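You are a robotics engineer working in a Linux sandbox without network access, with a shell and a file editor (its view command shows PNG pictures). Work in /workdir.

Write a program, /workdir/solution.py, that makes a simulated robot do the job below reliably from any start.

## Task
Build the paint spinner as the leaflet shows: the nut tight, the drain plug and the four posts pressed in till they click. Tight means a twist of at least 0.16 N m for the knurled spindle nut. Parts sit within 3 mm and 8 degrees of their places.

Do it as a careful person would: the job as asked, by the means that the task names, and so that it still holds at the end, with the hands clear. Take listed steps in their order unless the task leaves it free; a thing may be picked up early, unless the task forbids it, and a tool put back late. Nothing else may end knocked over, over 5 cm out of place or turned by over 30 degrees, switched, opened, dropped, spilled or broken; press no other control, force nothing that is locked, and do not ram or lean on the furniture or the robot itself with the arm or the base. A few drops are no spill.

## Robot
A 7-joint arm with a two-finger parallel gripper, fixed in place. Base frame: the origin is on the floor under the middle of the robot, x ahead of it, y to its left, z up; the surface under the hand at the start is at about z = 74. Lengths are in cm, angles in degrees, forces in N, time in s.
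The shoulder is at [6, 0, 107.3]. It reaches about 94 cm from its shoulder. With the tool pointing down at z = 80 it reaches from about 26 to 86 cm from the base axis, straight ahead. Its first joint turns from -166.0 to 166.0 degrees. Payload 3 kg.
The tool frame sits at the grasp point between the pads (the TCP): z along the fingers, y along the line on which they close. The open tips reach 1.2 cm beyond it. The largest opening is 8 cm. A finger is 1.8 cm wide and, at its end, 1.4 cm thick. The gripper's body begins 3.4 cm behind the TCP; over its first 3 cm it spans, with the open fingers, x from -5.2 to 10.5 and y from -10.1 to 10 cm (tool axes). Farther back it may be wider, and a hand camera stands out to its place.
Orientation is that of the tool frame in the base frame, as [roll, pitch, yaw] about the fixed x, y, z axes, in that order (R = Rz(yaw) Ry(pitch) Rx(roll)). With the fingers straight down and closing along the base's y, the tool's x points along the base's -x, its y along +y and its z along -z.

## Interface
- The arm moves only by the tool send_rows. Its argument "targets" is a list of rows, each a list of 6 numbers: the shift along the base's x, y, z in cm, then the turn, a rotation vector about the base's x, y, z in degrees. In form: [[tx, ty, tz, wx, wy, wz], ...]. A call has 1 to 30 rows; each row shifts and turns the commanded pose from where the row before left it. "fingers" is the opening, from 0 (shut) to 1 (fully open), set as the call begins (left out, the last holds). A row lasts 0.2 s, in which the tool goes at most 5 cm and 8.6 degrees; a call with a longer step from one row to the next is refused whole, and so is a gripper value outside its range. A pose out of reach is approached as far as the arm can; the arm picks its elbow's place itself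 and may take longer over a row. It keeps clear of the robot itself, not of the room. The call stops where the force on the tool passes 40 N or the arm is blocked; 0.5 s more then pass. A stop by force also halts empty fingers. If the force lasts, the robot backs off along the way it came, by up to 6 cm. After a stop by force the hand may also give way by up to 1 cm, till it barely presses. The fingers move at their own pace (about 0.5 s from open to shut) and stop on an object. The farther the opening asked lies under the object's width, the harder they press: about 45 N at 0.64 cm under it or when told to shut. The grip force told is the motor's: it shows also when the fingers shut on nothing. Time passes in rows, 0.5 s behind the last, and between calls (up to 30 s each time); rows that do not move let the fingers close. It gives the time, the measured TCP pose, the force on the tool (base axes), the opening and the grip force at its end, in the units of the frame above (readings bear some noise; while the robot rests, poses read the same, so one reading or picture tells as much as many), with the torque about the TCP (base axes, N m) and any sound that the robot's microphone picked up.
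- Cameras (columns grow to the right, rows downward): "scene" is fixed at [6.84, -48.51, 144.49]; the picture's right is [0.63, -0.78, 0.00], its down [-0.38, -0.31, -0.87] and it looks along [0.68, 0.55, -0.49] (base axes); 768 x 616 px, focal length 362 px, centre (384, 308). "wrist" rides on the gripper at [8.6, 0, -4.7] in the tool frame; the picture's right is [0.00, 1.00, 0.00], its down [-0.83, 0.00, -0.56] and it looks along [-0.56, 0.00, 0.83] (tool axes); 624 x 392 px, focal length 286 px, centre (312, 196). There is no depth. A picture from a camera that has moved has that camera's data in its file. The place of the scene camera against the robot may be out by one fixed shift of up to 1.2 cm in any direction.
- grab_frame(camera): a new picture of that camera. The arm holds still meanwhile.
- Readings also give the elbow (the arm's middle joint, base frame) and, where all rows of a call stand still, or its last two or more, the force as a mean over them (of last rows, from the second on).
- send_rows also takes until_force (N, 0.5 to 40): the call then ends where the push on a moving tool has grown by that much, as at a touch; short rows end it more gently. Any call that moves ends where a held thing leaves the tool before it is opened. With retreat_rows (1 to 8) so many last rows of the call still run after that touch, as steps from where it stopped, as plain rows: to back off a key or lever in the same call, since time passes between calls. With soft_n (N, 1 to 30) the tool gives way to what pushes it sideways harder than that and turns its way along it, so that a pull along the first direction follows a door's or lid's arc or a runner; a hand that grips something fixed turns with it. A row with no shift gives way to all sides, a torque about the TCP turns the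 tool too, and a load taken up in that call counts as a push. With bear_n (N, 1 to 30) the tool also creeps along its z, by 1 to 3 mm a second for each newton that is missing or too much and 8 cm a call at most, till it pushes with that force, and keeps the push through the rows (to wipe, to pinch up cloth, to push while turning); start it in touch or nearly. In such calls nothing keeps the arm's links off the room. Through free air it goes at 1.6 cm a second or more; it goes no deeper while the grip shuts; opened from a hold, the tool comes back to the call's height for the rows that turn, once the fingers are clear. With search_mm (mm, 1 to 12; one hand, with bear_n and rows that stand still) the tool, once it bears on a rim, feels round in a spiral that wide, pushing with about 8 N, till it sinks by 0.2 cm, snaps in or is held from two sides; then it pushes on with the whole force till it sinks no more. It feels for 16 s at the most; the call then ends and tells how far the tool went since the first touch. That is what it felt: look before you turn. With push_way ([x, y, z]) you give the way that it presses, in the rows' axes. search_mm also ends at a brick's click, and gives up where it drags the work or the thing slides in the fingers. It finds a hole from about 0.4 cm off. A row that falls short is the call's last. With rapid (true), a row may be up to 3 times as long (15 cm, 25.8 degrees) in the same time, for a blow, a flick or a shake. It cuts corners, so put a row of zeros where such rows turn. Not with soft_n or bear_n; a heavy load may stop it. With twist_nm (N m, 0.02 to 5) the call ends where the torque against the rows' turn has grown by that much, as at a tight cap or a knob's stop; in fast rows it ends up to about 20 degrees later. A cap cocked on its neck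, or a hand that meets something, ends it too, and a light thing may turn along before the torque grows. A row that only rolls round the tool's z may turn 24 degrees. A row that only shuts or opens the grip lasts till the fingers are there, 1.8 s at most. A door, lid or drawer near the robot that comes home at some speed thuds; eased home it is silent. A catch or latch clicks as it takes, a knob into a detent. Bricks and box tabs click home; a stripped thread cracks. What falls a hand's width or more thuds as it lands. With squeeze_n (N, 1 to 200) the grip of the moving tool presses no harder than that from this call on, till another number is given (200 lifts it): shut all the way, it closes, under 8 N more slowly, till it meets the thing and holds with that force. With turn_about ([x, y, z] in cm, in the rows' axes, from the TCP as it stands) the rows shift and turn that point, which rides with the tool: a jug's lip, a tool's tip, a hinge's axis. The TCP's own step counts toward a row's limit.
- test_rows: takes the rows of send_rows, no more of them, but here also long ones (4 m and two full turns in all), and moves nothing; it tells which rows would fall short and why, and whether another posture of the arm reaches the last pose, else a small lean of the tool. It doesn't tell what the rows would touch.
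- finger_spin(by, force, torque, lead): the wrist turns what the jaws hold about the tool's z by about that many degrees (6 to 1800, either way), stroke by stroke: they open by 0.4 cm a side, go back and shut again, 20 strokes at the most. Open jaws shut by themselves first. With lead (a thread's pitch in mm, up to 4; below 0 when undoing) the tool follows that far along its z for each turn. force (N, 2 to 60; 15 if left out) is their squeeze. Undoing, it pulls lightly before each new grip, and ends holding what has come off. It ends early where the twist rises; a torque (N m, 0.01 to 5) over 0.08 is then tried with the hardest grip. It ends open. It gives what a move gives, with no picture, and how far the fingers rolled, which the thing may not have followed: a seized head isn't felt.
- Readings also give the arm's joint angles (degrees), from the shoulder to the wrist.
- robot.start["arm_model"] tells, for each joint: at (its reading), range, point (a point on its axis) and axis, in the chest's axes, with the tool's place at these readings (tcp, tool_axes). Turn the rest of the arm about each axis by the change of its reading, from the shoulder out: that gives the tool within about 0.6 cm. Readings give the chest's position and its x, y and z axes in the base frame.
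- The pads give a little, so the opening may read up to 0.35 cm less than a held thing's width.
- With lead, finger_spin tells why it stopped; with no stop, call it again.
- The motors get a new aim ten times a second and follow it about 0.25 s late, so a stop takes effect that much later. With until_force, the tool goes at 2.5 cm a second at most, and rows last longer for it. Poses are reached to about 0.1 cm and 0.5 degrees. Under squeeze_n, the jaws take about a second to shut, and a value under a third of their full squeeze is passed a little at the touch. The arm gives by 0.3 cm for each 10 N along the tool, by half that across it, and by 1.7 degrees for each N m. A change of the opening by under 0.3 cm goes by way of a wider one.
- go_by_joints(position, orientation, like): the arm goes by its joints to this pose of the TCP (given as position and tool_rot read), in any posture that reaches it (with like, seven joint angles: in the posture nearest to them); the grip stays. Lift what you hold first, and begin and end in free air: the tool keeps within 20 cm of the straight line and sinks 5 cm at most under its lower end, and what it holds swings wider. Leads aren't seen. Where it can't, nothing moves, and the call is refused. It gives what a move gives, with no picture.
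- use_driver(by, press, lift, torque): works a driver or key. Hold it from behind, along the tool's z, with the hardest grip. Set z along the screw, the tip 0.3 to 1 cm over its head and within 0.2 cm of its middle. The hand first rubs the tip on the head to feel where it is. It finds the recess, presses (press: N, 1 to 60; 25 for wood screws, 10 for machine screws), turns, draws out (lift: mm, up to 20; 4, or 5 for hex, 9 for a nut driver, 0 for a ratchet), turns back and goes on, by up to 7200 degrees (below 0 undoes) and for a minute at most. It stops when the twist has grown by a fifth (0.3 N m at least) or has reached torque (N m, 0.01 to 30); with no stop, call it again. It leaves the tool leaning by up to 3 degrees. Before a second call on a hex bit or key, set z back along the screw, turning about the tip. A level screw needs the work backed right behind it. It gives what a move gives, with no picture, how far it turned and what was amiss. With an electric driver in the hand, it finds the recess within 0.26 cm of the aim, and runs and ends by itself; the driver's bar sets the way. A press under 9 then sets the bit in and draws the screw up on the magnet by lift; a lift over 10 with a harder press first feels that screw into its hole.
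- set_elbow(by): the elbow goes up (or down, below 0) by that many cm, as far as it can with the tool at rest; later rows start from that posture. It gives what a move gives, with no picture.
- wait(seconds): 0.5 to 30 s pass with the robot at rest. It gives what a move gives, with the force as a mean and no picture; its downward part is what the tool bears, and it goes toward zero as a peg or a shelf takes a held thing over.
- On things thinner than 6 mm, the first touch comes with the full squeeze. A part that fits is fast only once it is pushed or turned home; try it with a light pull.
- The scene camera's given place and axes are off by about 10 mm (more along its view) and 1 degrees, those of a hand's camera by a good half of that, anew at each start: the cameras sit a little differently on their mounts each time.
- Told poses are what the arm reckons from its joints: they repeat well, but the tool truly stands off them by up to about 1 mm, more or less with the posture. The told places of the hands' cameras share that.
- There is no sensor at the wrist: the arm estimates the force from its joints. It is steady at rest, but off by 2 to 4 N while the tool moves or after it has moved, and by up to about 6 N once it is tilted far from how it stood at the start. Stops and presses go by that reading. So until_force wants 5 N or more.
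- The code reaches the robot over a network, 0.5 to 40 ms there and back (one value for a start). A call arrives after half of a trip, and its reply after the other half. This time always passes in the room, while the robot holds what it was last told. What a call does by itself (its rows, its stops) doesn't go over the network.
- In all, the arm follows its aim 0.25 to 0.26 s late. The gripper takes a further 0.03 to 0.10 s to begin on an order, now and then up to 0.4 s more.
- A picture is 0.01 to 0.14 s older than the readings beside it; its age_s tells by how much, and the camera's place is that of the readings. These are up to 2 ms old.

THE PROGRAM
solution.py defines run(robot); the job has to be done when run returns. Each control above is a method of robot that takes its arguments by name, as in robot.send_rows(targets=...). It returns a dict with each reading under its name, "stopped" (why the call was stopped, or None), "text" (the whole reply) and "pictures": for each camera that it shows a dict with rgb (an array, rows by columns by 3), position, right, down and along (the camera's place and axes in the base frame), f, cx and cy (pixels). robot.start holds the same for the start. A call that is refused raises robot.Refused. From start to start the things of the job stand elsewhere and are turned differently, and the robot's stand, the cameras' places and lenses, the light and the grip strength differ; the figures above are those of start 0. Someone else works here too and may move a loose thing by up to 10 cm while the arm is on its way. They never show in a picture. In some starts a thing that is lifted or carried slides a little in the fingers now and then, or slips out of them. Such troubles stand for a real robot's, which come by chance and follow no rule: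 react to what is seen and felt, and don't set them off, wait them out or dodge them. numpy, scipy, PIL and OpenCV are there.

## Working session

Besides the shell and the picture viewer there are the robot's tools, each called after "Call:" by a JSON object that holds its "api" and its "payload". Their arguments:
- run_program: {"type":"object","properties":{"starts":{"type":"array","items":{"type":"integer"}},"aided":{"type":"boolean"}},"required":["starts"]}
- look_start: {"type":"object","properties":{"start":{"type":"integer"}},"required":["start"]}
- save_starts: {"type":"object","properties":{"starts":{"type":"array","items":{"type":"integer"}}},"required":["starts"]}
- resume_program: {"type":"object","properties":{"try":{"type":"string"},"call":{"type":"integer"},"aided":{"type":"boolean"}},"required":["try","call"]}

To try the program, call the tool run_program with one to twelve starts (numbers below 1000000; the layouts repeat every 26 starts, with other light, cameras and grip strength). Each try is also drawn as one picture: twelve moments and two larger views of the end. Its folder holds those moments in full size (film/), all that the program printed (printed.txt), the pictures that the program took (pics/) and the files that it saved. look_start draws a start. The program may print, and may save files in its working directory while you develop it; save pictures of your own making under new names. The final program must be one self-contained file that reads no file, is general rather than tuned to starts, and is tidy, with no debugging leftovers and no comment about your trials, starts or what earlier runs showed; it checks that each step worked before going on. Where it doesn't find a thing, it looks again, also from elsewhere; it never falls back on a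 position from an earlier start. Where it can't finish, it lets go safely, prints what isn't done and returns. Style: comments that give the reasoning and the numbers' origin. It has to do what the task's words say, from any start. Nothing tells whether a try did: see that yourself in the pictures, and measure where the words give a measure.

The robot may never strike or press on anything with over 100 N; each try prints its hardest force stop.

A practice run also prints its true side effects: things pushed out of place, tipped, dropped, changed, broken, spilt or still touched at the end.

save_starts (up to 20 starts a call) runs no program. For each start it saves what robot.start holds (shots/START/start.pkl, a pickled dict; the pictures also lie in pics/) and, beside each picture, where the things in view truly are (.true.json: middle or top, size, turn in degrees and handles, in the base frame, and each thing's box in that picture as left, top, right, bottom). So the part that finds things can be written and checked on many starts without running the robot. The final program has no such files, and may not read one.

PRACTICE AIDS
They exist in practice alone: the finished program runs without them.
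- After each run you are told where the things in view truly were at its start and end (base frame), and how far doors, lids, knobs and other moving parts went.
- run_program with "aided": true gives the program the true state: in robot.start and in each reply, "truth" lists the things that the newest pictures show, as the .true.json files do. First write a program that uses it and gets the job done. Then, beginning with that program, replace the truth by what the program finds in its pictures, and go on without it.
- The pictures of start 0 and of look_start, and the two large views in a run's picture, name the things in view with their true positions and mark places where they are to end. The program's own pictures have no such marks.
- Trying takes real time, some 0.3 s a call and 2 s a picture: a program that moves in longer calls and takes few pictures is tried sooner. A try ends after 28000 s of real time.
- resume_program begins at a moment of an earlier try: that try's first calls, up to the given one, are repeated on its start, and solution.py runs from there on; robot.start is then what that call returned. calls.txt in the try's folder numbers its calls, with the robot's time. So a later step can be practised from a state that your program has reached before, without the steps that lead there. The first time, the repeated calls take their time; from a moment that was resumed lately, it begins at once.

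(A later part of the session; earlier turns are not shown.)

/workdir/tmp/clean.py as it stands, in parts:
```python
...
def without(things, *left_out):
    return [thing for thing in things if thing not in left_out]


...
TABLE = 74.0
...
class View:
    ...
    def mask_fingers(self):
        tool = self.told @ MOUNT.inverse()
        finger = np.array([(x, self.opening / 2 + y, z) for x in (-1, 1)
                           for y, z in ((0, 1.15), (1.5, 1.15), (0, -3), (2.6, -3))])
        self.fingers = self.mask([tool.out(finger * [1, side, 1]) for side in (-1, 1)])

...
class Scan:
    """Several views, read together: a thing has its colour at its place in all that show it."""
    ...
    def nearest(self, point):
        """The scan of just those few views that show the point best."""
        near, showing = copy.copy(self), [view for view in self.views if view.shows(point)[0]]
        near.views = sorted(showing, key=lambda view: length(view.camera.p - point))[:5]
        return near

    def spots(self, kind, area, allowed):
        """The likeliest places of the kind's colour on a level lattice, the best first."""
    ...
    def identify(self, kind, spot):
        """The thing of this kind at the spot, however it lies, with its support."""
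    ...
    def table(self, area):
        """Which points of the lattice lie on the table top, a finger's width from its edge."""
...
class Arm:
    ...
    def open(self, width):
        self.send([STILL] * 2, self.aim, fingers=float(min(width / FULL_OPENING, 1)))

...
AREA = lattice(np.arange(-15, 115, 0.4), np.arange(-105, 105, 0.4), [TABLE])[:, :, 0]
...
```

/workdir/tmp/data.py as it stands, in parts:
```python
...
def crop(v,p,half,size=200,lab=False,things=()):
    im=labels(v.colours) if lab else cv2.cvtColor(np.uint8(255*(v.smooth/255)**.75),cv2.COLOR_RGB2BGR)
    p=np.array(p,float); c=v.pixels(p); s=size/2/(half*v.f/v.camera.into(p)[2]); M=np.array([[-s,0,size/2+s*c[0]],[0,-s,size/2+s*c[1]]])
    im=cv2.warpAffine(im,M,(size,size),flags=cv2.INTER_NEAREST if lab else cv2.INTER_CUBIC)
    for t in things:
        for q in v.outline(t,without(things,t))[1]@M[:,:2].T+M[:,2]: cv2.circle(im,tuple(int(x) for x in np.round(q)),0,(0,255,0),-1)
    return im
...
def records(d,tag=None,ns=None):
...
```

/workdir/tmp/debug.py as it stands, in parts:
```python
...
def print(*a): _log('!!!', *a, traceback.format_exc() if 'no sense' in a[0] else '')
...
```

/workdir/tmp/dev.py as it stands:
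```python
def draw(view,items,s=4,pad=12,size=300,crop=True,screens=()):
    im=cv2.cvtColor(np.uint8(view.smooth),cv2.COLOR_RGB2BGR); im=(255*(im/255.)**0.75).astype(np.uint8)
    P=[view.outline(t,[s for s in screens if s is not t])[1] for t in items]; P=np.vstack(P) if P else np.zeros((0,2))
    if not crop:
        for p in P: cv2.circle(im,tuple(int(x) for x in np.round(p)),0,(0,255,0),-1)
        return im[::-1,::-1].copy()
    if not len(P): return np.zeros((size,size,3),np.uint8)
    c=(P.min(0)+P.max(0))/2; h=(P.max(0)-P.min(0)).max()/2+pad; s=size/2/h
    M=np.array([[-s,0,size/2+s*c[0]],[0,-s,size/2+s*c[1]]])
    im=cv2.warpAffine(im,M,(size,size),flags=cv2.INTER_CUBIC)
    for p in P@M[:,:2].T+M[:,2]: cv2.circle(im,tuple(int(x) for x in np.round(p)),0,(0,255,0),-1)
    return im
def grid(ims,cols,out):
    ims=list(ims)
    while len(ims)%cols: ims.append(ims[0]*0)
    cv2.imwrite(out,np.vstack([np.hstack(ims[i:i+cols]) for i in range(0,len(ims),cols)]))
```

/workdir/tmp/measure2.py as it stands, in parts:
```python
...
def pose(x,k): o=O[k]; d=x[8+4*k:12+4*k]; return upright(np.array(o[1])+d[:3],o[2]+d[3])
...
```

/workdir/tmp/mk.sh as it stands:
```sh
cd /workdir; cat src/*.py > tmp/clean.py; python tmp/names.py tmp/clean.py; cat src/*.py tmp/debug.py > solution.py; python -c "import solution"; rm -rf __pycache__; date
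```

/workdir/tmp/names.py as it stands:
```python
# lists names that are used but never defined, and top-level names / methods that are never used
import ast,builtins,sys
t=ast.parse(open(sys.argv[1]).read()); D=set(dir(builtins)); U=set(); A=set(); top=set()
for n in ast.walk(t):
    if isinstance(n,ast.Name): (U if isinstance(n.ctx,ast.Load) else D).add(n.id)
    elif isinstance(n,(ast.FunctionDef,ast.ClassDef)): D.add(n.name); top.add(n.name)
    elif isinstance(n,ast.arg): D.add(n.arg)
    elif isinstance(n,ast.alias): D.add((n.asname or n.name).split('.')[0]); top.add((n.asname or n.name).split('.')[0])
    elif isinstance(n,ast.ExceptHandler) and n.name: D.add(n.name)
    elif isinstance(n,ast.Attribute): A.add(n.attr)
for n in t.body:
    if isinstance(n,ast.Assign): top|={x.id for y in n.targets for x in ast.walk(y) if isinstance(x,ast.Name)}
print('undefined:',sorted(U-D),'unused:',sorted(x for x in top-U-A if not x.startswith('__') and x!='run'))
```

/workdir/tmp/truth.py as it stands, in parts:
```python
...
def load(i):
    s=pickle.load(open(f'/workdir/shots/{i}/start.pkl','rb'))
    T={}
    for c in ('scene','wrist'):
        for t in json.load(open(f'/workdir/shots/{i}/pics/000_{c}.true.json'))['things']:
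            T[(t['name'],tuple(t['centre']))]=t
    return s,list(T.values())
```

```bash
cd /workdir && cat tmp/data.py; sed -n 1,105p src/e_find.py
```

```text
import glob,json,pickle,time,sys,os
for _f in sorted(glob.glob('/workdir/src/*.py')): exec(compile(open(_f).read(),_f,'exec'))
exec(open('/workdir/tmp/dev.py').read())
np.set_printoptions(precision=2,suppress=True,linewidth=200)
KIND={'splash bowl':'bowl','spacer sleeve':'sleeve','ball bearing':'bearing','paint shield':'shield','spinner hub':'hub','wide washer':'washer','red spinner arm':'red arm','yellow spinner arm':'yellow arm','drain plug':'plug','red canvas post':'red post','yellow canvas post':'yellow post','knurled spindle nut':'nut','cast spinner foot':'foot','leaflet':'leaflet'}
def picture(f):
    j=json.load(open(f[:-4]+'.json')); j['rgb']=cv2.imread(f)[...,::-1].copy(); return j
def load_run(d):
    L=json.load(open(d+'/log.json')); fs=sorted(glob.glob(d+'/pics/*_wrist.png'))[1:]
    assert len(fs)==len(L),(len(fs),len(L))
    lens=Lens(); views=[]; T={}
    for l,f in zip(L,fs):
        v=View(picture(f),lens,l['opening']); v.tag=l['tag']; v.truth=l['truth']; views.append(v)
        for t in l['truth']:
            T.setdefault((t['name'],tuple(np.round(t['centre'][:2])) if 'post' in t['name'] else 0),t)
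    T=[dict(t,kind=KIND[t['name']]) for t in T.values()]
    return views,lens,T
RUNS=sorted(glob.glob('/workdir/runs/016_start*'),key=lambda d:int(d.split('start')[1]))
PAL={0:(255,0,255),BARE:(60,80,110),WOOD:(150,200,255),GREY:(200,200,200),BLACK:(0,0,0),SLATE:(130,90,50),BLUE:(255,80,0),GREEN:(0,200,0),RED:(0,0,255),YELLOW:(0,255,255),KNOWN:(90,130,90)}
def labels(c):
    im=np.zeros((*c.shape,3),np.uint8)
    for k,v in PAL.items(): im[c==k]=v
    return im
def crop(v,p,half,size=200,lab=False,things=()):
    im=labels(v.colours) if lab else cv2.cvtColor(np.uint8(255*(v.smooth/255)**.75),cv2.COLOR_RGB2BGR)
    p=np.array(p,float); c=v.pixels(p); s=size/2/(half*v.f/v.camera.into(p)[2]); M=np.array([[-s,0,size/2+s*c[0]],[0,-s,size/2+s*c[1]]])
    im=cv2.warpAffine(im,M,(size,size),flags=cv2.INTER_NEAREST if lab else cv2.INTER_CUBIC)
    for t in things:
        for q in v.outline(t,without(things,t))[1]@M[:,:2].T+M[:,2]: cv2.circle(im,tuple(int(x) for x in np.round(q)),0,(0,255,0),-1)
    return im
def load_det(n):
    d=[r for r in RUNS if r.endswith('start%d'%n)][0]; views,lens,T=load_run(d)
    val,lens.table_tint,th=pickle.load(open('tmp/det_%d.pkl'%n,'rb')); lens.set(val)
    for v in views: v.mask_fingers()
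    return views,lens,T,[Thing(k,Pose(p,R)) for k,p,R in th]
class Rec: pass
def records(d,tag=None,ns=None):
    d=glob.glob('/workdir/runs/'+d)[0] if not d.startswith('/') else d
    fs=sorted(glob.glob(d+'/pics/*_wrist.png'),key=lambda f:int(os.path.basename(f).split('_')[0])); R=pickle.load(open(d+'/rec.pkl','rb'))
    for r,f in zip(R,fs[-len(R):]):
        if tag and tag not in r['tags'] or ns and r['n'] not in ns: continue
        o=Rec(); o.__dict__.update(r); o.dir=d; lens=Lens(); lens.set(r['lens']); lens.table_tint=r['tint']; o.lens=lens
        o.view=View(picture(f),lens,r['opening']); o.tool=Pose(*r['tool'])
        for k in ('fixtures','built','loose','missing'): setattr(o,k,[Thing(a,Pose(p,R)) for a,p,R in r[k]])
        o.things=o.fixtures+o.built+o.loose
        if r['held']: o.grip=Pose(*r['grip']); o.held=Thing(r['held'],o.tool@o.grip.inverse())
        yield o
def job(r):
    j=Builder.__new__(Builder); j.fixtures,j.built,j.loose,j.missing=r.fixtures,r.built,r.loose,r.missing; j.held=None; j.shunned=[]; j.foot=r.built[0]; j.back=r.back
    j.arm=Rec(); j.arm.lens=r.lens; j.arm.aim=r.tool; j.table=pickle.load(open(r.dir+'/table.pkl','rb')); return j
def groups(d,tag,ns=None):
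    G=[]
    for r in records(d,tag,ns):
        if G and r.n-G[-1][-1].n<6 and r.tags[:2]==G[-1][-1].tags[:2]: G[-1].append(r)
        else:
            if G: yield G[-1]
            G=[[r]]
    if G: yield G[-1]
# ---------------------------------------------------------------- finding things

STANDING, ANYHOW = (1, 1, 0, 0, 0, 10), (1, 1, 0.5, 10, 10, 10)  # spreads for fit
FOUND = 0.5  # support: a thing shows most of its edges, a look-alike or a shadow under half of them
GLIMPSED = 0.35  # will do for a thing at the very place where it is expected


class Scan:
    """Several views, read together: a thing has its colour at its place in all that show it."""

    def __init__(self, views, known):
        self.views, self.known = views, list(known)
        self.colours = {view: view.unexplained(known) for view in views}

    def share(self, colours, points):
        """How far the views agree that the points have one of the colours; near views count more."""
        votes, voters = np.zeros((2, *points.shape[:-1]))
        for view in self.views:
            seen, at = view.shows(points)
            colour, weight = self.colours[view][at], seen / np.sum((points - view.camera.p) ** 2, -1)
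            votes += weight * (colour & colours > 0)
            voters += weight * np.where(colour == KNOWN, 0.25, 1)
        return votes / (voters + 1e-4)

    def nearest(self, point):
        """The scan of just those few views that show the point best."""
        near, showing = copy.copy(self), [view for view in self.views if view.shows(point)[0]]
        near.views = sorted(showing, key=lambda view: length(view.camera.p - point))[:5]
        return near

    def spots(self, kind, area, allowed):
        """The likeliest places of the kind's colour on a level lattice, the best first."""
        shape, cell = SHAPES[kind], length(area[1, 0] - area[0, 0])
        share = np.zeros(allowed.shape, np.float32)
        share[allowed] = self.share(shape.colour, area[allowed] + Z * np.clip(shape.height, 0.5, 1.2))
        blur = min(shape.radius * 0.6, 4) / cell
        share = ndimage.gaussian_filter(share, blur) - 0.7 * ndimage.gaussian_filter(share, 3 * blur)
        peaks = (share == ndimage.maximum_filter(share, int(3 * blur) | 1)) & (share > 0.03)
        return area[peaks][np.argsort(-share[peaks])]

    def guesses(self, kind, spot, turns):
        """For each turn, the thing where its body best covers its colour round the spot; best first."""
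        shape = SHAPES[kind]
        cell = 0.2 + shape.ball / 80
        slack = int((0.7 + 0.4 * shape.ball) / cell)
        reach = slack + int((1.1 * shape.ball + 1.2) / cell)
        bodies = [Thing(kind).put(spot, R) for R in turns]
        for thing in bodies:
            # An arm may lie on its rests or on the table; between the two, the fit finds either.
            on_rests = "arm" in kind and thing.pose.tilt < 1 and spot[2] < TABLE + 0.1
            thing.pose.p[2] += spot[2] - thing.lowest + 0.9 * on_rests
        cells = [np.round((thing.pose.out(np.vstack([shape.body, shape.halo])) - spot) / cell).astype(int)
                 for thing in bodies]
        span = np.arange(-reach, reach + 1)
        volume = spot + cell * lattice(span, span, np.arange(max(c[:, 2].max() for c in cells) + 1))
        share = self.share(shape.colours, volume)
        shifts = square(slack, 1)
        worth = np.r_[np.full(len(shape.body), 1 / len(shape.body)), np.full(len(shape.halo), -1 / len(shape.halo))]
        merits = []
        for thing, own in zip(bodies, cells):
            x, y, z = np.moveaxis(own + shifts[:, None] + [reach, reach, 0], -1, 0)
            merit = (share[x, y, z] * (z >= 0)) @ worth
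            thing.pose = thing.pose.shifted(cell * shifts[merit.argmax()])
            merits.append(merit.max())
        return [bodies[k] for k in np.argsort(merits)[::-1] if merits[k] > 0.15]

    def identify(self, kind, spot):
        """The thing of this kind at the spot, however it lies, with its support."""
        near, best = self.nearest(spot + Z), (0.0, None)
        for odd, turns in enumerate(lies(kind)):
            if not near.views or best[0] > 0.8 or not turns:
                break
            for thing in near.guesses(kind, spot, turns)[:8 if odd else 6 if kind == "hub" else 3]:
                best = max(best, near.judge(thing, odd), key=first)
        if kind in PEGS and best[1] and best[1].pose.tilt > 30:
            # Only the small peg tells which way round a pin lies: try it end for end.
            ends = Pose(Z * (SHAPES[kind].height + PEGS[kind]), turn(X * 180))
            best = max(best, near.judge(Thing(kind, best[1].pose @ ends), True), key=first)
        return best

    def judge(self, thing, odd):
        """Fits the thing, in its usual lie or in an odd one, and scores it."""
        spread = ANYHOW if odd or "arm" in thing.kind else STANDING
        slide(thing, self.views, square(3.5 if thing.kind == "bowl" else 0.8, 0.13), self.known)
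        reaches = (10, 8, 5, 3, 2) if spread is ANYHOW and thing.shape.ball > 4 else (3, 3, 2)
        fit([thing], self.views, spread, reaches, self.known)
        if "arm" in thing.kind:
            faces = thing, Thing(thing.kind, thing.pose @ thing.shape.flip)
            thing = max(faces, key=lambda face: scale_votes(face, self.views, self.known))
        # Seen edge-on, a washer would pass for any line.
        views = [view for view in self.views
                 if thing.kind != "washer" or abs(unit(view.camera.p - thing.centre) @ thing.pose.axis) > 0.2]
        return support(thing, views, self.known) - self.doubt(thing, odd), thing

    def doubt(self, thing, odd):
        """What speaks against a find: it is inside something, leans on air, or has been fitted more freely."""
        skin = thing.pose.out(thing.shape.skin)
        gap = min(other.shape.gap(other.pose.into(skin)).min() for other in self.known)
        doubt = 0.5 * (gap < -0.8)  # deeper than two things' errors add up to
        if odd:
            unpropped = thing.lean > 12 and gap > 0.5
            doubt += 0.06 + np.clip(max(-gap, TABLE - thing.lowest) - 0.2, 0.2 * unpropped, 0.25)
        return doubt

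    def find(self, kind, area, allowed):
```

```bash
cd /workdir && cat > tmp/t403.py <<'E'
exec(open('tmp/data.py').read())
R=[r for r in records('076_start403',ns=range(0,73))]
last=R[-1]; views=[r.view for r in R[:-1]]
for v in views: v.lens=last.lens; v.mask_fingers()
b=[t for t in last.loose if t.kind=='bearing'][0]
known=without(last.things,b)
s=Scan(views,known)
rows=[]
for p in (b.centre,np.array([60.9,20.95,74.5])):
    n=s.nearest(p); sc,t=s.identify('bearing',np.r_[p[:2],TABLE]); print(p,sc,t and (t.centre,t.pose.tilt),len(n.views))
    ims=[crop(v,p,4,200,things=[t] if t else []) for v in n.views]; ims+=[ims[0]*0]*(5-len(ims)); rows.append(np.hstack(ims))
tb=pickle.load(open(last.dir+'/table.pkl','rb'))
for sp in s.spots('bearing',AREA,tb)[:8]: print(sp, s.identify('bearing',sp)[0])
cv2.imwrite('tmp/v403.png',np.vstack(rows))
E
python tmp/t403.py
```

```text
[ 8.67 89.74 75.49] 0.27572323963807255 (array([ 8.95, 90.07, 75.48]), np.float64(89.54085677371953)) 4
[60.9  20.95 74.5 ] 0.6691244655205444 (array([60.88, 21.  , 74.5 ]), np.float64(0.0)) 5
[61. 21. 74.] 0.6730184733734319
[75.4 17.8 74. ] 0.18971634633278997
[78.6 21.  74. ] 0.10007045998234121
[80.6 19.  74. ] 0.08547505693147106
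[ 8.6 89.4 74. ] 0.0
[13.4 68.6 74. ] 0.27997543562142363
[11.8 82.6 74. ] 0.0
[49.4 61.4 74. ] 0.0
```

View /workdir/tmp/v403.png

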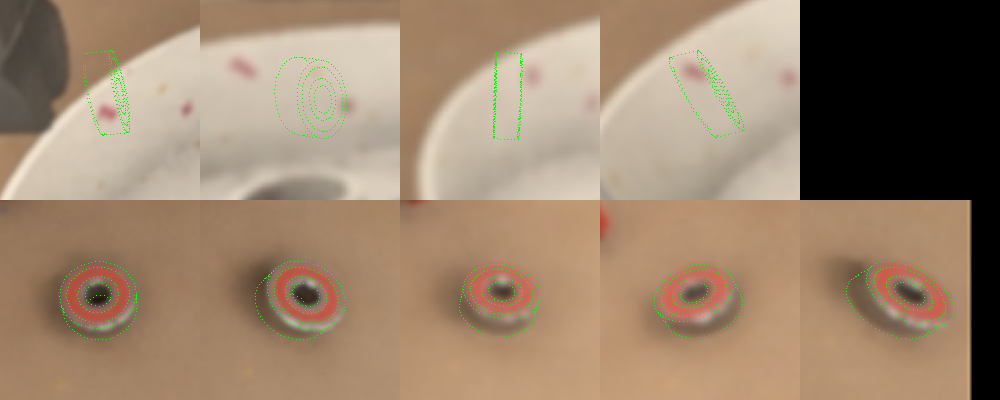

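```bash
cd /workdir && sed -n 95,269p src/d_fit.py
```

```text
            SLATE: (brown < -0.6) & plain,
            BLACK: (brown < -0.12) & (light < -0.5) | (light < -1.5),
            GREY: (brown < -0.22) & plain,
            WOOD: (yellow - warm > 0.07) & (brown > -0.1),
            BARE: plain,
        }
        return np.select(list(rules.values()), list(rules)).astype(np.uint16)

    def unexplained(self, things):
        """The colours, with those pixels marked KNOWN that the given things account for."""
        colours = self.colours.copy()
        for thing in things:
            covered = self.mask([thing.pose.out(corners) for corners in thing.shape.corners])
            colours[covered & (colours & thing.shape.colours > 0)] = KNOWN
        return colours

    def slopes(self):
        """The products xx, xy and yy of the colours' slopes, in the measure of contrast."""
        x, y = (cv2.Sobel(self.smooth, -1, *order, scale=1.5 / 8) for order in ((1, 0), (0, 1)))
        level = cv2.blur(self.smooth.mean(2), (7, 7)) + 25
        return np.dstack([np.sum(a * b, 2) / level ** 2 for a, b in ((x, x), (x, y), (y, y))])

    def contrast(self, pixels, normals, offsets):
        """How sharply the colour changes across the normals, as a share of the brightness."""
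        ahead, behind = (
            cv2.remap(self.smooth, np.float32(pixels[:, None] + normals[:, None] * (offsets + step)[:, None]),
                      None, cv2.INTER_LINEAR, borderMode=cv2.BORDER_REPLICATE) for step in (0.75, -0.75))
        return length(ahead - behind) / ((ahead + behind).mean((1, 2))[:, None] / 2 + 25)

    def outline(self, thing, screens):
        """The thing's visible edge points (own frame), their pixels, normals and weights."""
        points, tangents, weights = thing.shape.outline(thing.pose.into(self.camera.p))
        seen = self.sees(thing.pose.out(points), screens)
        points, tangents, weights = points[seen], tangents[seen], weights[seen]
        pixels = self.pixels(thing.pose.out(points))
        along = unit(self.pixels(thing.pose.out(points + 0.01 * tangents)) - pixels)
        return points, pixels, along[:, ::-1] * [1, -1], weights

    def match(self, thing, reach, screens):
        """Pairs the thing's edge points with the picture's edges within reach (pixels)."""
        points, pixels, normals, weights = self.outline(thing, screens)
        if not len(points):
            return Match(points, pixels, normals, weights, weights)
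        offsets = np.arange(-reach - 0.5, reach + 0.6, 0.5)
        c = self.contrast(pixels, normals, offsets)
        left, mid, right = c[:, :-2], c[:, 1:-1], c[:, 2:]
        clear = np.clip((mid - FAINT_EDGE) / (CLEAR_EDGE - FAINT_EDGE), 0, 1) * (mid >= left) * (mid > right)
        merit = clear * (1 + mid) * np.exp(-(offsets[1:-1] / reach) ** 2)
        row, best = np.arange(len(points)), merit.argmax(1)
        left, mid, right = left[row, best], mid[row, best], right[row, best]
        fine = np.clip(0.25 * (right - left) / np.maximum(2 * mid - left - right, 1e-6), -0.25, 0.25)
        found = pixels + normals * (offsets[best + 1] + fine)[:, None]
        return Match(points, found, normals, weights, clear[row, best])

    def match_patch(self, thing, *_):
        """Pairs the bounds of the thing's main body with those of the largest patch of its colour.

        That is rough, but right however far off the thing or the lens is thought to be.
        """
        patch = cv2.morphologyEx(np.uint8(self.colours == thing.shape.colour), cv2.MORPH_OPEN, np.ones((5, 5)))
        contours = cv2.findContours(patch, cv2.RETR_EXTERNAL, cv2.CHAIN_APPROX_SIMPLE)[0]
        border = max(contours, key=cv2.contourArea, default=np.zeros((1, 1, 2), int))[:, 0]
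        corners, normals = thing.shape.corners[0], ring(1, 24)[:, :2]
        points = corners[(self.pixels(thing.pose.out(corners)) @ normals.T).argmax(0)]
        found = border[(border @ normals.T).argmax(0)]
        return Match(points, found, normals, np.ones(24), np.all((found > 2) & (found < self.size - 3), 1))


# ---------------------------------------------------------------- fitting shapes to pictures

Match = collections.namedtuple("Match", "points found normals weights clear")


def misses(view, thing, match):
    """By how many pixels the thing's edge points lie off the edges found for them."""
    return np.sum((view.pixels(thing.pose.out(match.points)) - match.found) * match.normals, 1)


def solve(residuals, weights, start, spread, scale):
    """Robust Gauss-Newton. The values are drawn to 0 with the given standard deviations."""
    values, free = np.array(start, float), np.flatnonzero(spread)
    prior, r = np.diag(1 / spread[free] ** 2), residuals(values)
    J = np.array([(residuals(values + 1e-3 * np.eye(len(values))[k]) - r) / 1e-3 for k in free])
    for _ in range(4):
        w = weights / (1 + (r / scale) ** 2) ** 2
        values[free] -= np.linalg.solve((J * w) @ J.T + prior, (J * w) @ r + prior @ values[free])
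        r = residuals(values)
    return values


def fit(things, views, spread, reaches, screens=(), lens_spread=0, pivot=None, pair=View.match):
    """Moves the things, and the lens if it has any spread, till their edges lie on the pictures'.

    spread says how far a thing may be off along and about the axes; 0 holds it fast. Given a pivot
    (a frame), the things move as one, about that. Edges are paired anew for each of the reaches.
    """
    lens, pivots = views[0].lens, [pivot or Pose(thing.centre) for thing in things]
    before = [frame.inverse() @ thing.pose for frame, thing in zip(pivots, things)]
    spreads = np.r_[np.full(6, lens_spread), np.tile(spread, 1 if pivot else len(things))]
    values = np.r_[lens.values, np.zeros(len(spreads) - 6)]

    def residuals(values):
        lens.set(values[:6])
        moves = itertools.cycle(values[6:].reshape(-1, 2, 3))
        for thing, frame, pose, (shift, twist) in zip(things, pivots, before, moves):
            thing.pose = frame @ Pose(shift, turn(twist)) @ pose
        return np.concatenate([misses(*sight) for sight in sights])

    for reach in reaches:
        sights = [(view, thing, pair(view, thing, reach, without(screens, thing)))
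                  for view in views for thing in things]
        sights = [sight for sight in sights if sight[2].clear.any()]
        if sights:
            weights = np.concatenate([match.weights * match.clear for _, _, match in sights])
            values = solve(residuals, weights, values, spreads, 0.3 + reach / 3)


def slide(thing, views, shifts, screens):
    """Shifts the thing by that one of the shifts which lays most of its edges on the pictures'."""
    merit = np.zeros(len(shifts))
    for view in views:
        outline = view.outline(thing, without(screens, thing))
        points, _, normals, weights = (a[::len(a) // 80 + 1] for a in outline)
        seen, at = view.shows(thing.pose.out(points) + shifts[:, None])
        products = normals[:, [0, 0, 1]] * normals[:, [0, 1, 1]] * [1, 2, 1]
        slopes = view.slopes[at]
        # An edge that runs across the expected one counts for nothing.
        across = 2 * np.einsum("spk,pk->sp", slopes, products) - slopes[..., 0] - slopes[..., 2]
        merit += (seen * np.minimum(np.sqrt(np.maximum(across, 0)), 2 * CLEAR_EDGE)) @ weights
    if merit.any():
        thing.pose = thing.pose.shifted(shifts[merit.argmax()])


def square(reach, step):
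    """Level shifts up to the reach."""
    span = np.arange(-int(reach / step), int(reach / step) + 1) * step
    return lattice(span, span, [0]).reshape(-1, 3)


def edge_support(thing, views, screens):
    """The share of the thing's visible edges that the pictures have within about a pixel."""
    found = total = 0.0
    for view in views:
        match = view.match(thing, 2, without(screens, thing))
        found += np.sum(match.weights * match.clear * np.exp(-(misses(view, thing, match) / 1.3) ** 4))
        total += match.weights.sum()
    return found / (total + 3)


def colour_support(thing, views, screens):
    """How far the thing's visible body has its colours, and how much of it is visible."""
    points, right = thing.pose.out(thing.shape.body), []
    for view in views:
        seen = points[view.sees(points, without(screens, thing))]
        right.extend(view.colours[view.shows(seen)[1]] & thing.shape.colours > 0)
    enough = 0.35 if thing.shape.colours & GREY else 0.7  # steel walls mirror the table
    return min(1, sum(right) / (len(right) + 1) / enough), len(right) / len(points)


def support(thing, views, screens):
    return edge_support(thing, views, screens) * colour_support(thing, views, screens)[0]


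def scale_votes(arm, views, screens):
    """How many of the arm's scale marks show as dark lines, less those that ought to and don't."""
    votes = 0
    for view, x in itertools.product(views, ARM_MARKS):
        patch = arm.pose.out(lattice(x + np.linspace(-0.4, 0.4, 17), np.linspace(-0.6, 0.6, 13), [arm.shape.height]))
        if unit(view.camera.p - arm.centre) @ arm.pose.axis > 0.3 and view.sees(patch[8, ::6, 0], screens).all():
            profile = view.smooth[view.shows(patch)[1]].mean((1, 2, 3))
            votes += 1 if profile.min() < (1 - 2 * FAINT_EDGE) * np.median(profile) else -1
    return votes
```

```bash
cd /workdir && sh tmp/mk.sh && awk 'length>120' tmp/clean.py | wc -l && cp -r src tmp/src_077
```

```text
undefined: [] unused: []
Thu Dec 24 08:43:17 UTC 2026
0
```

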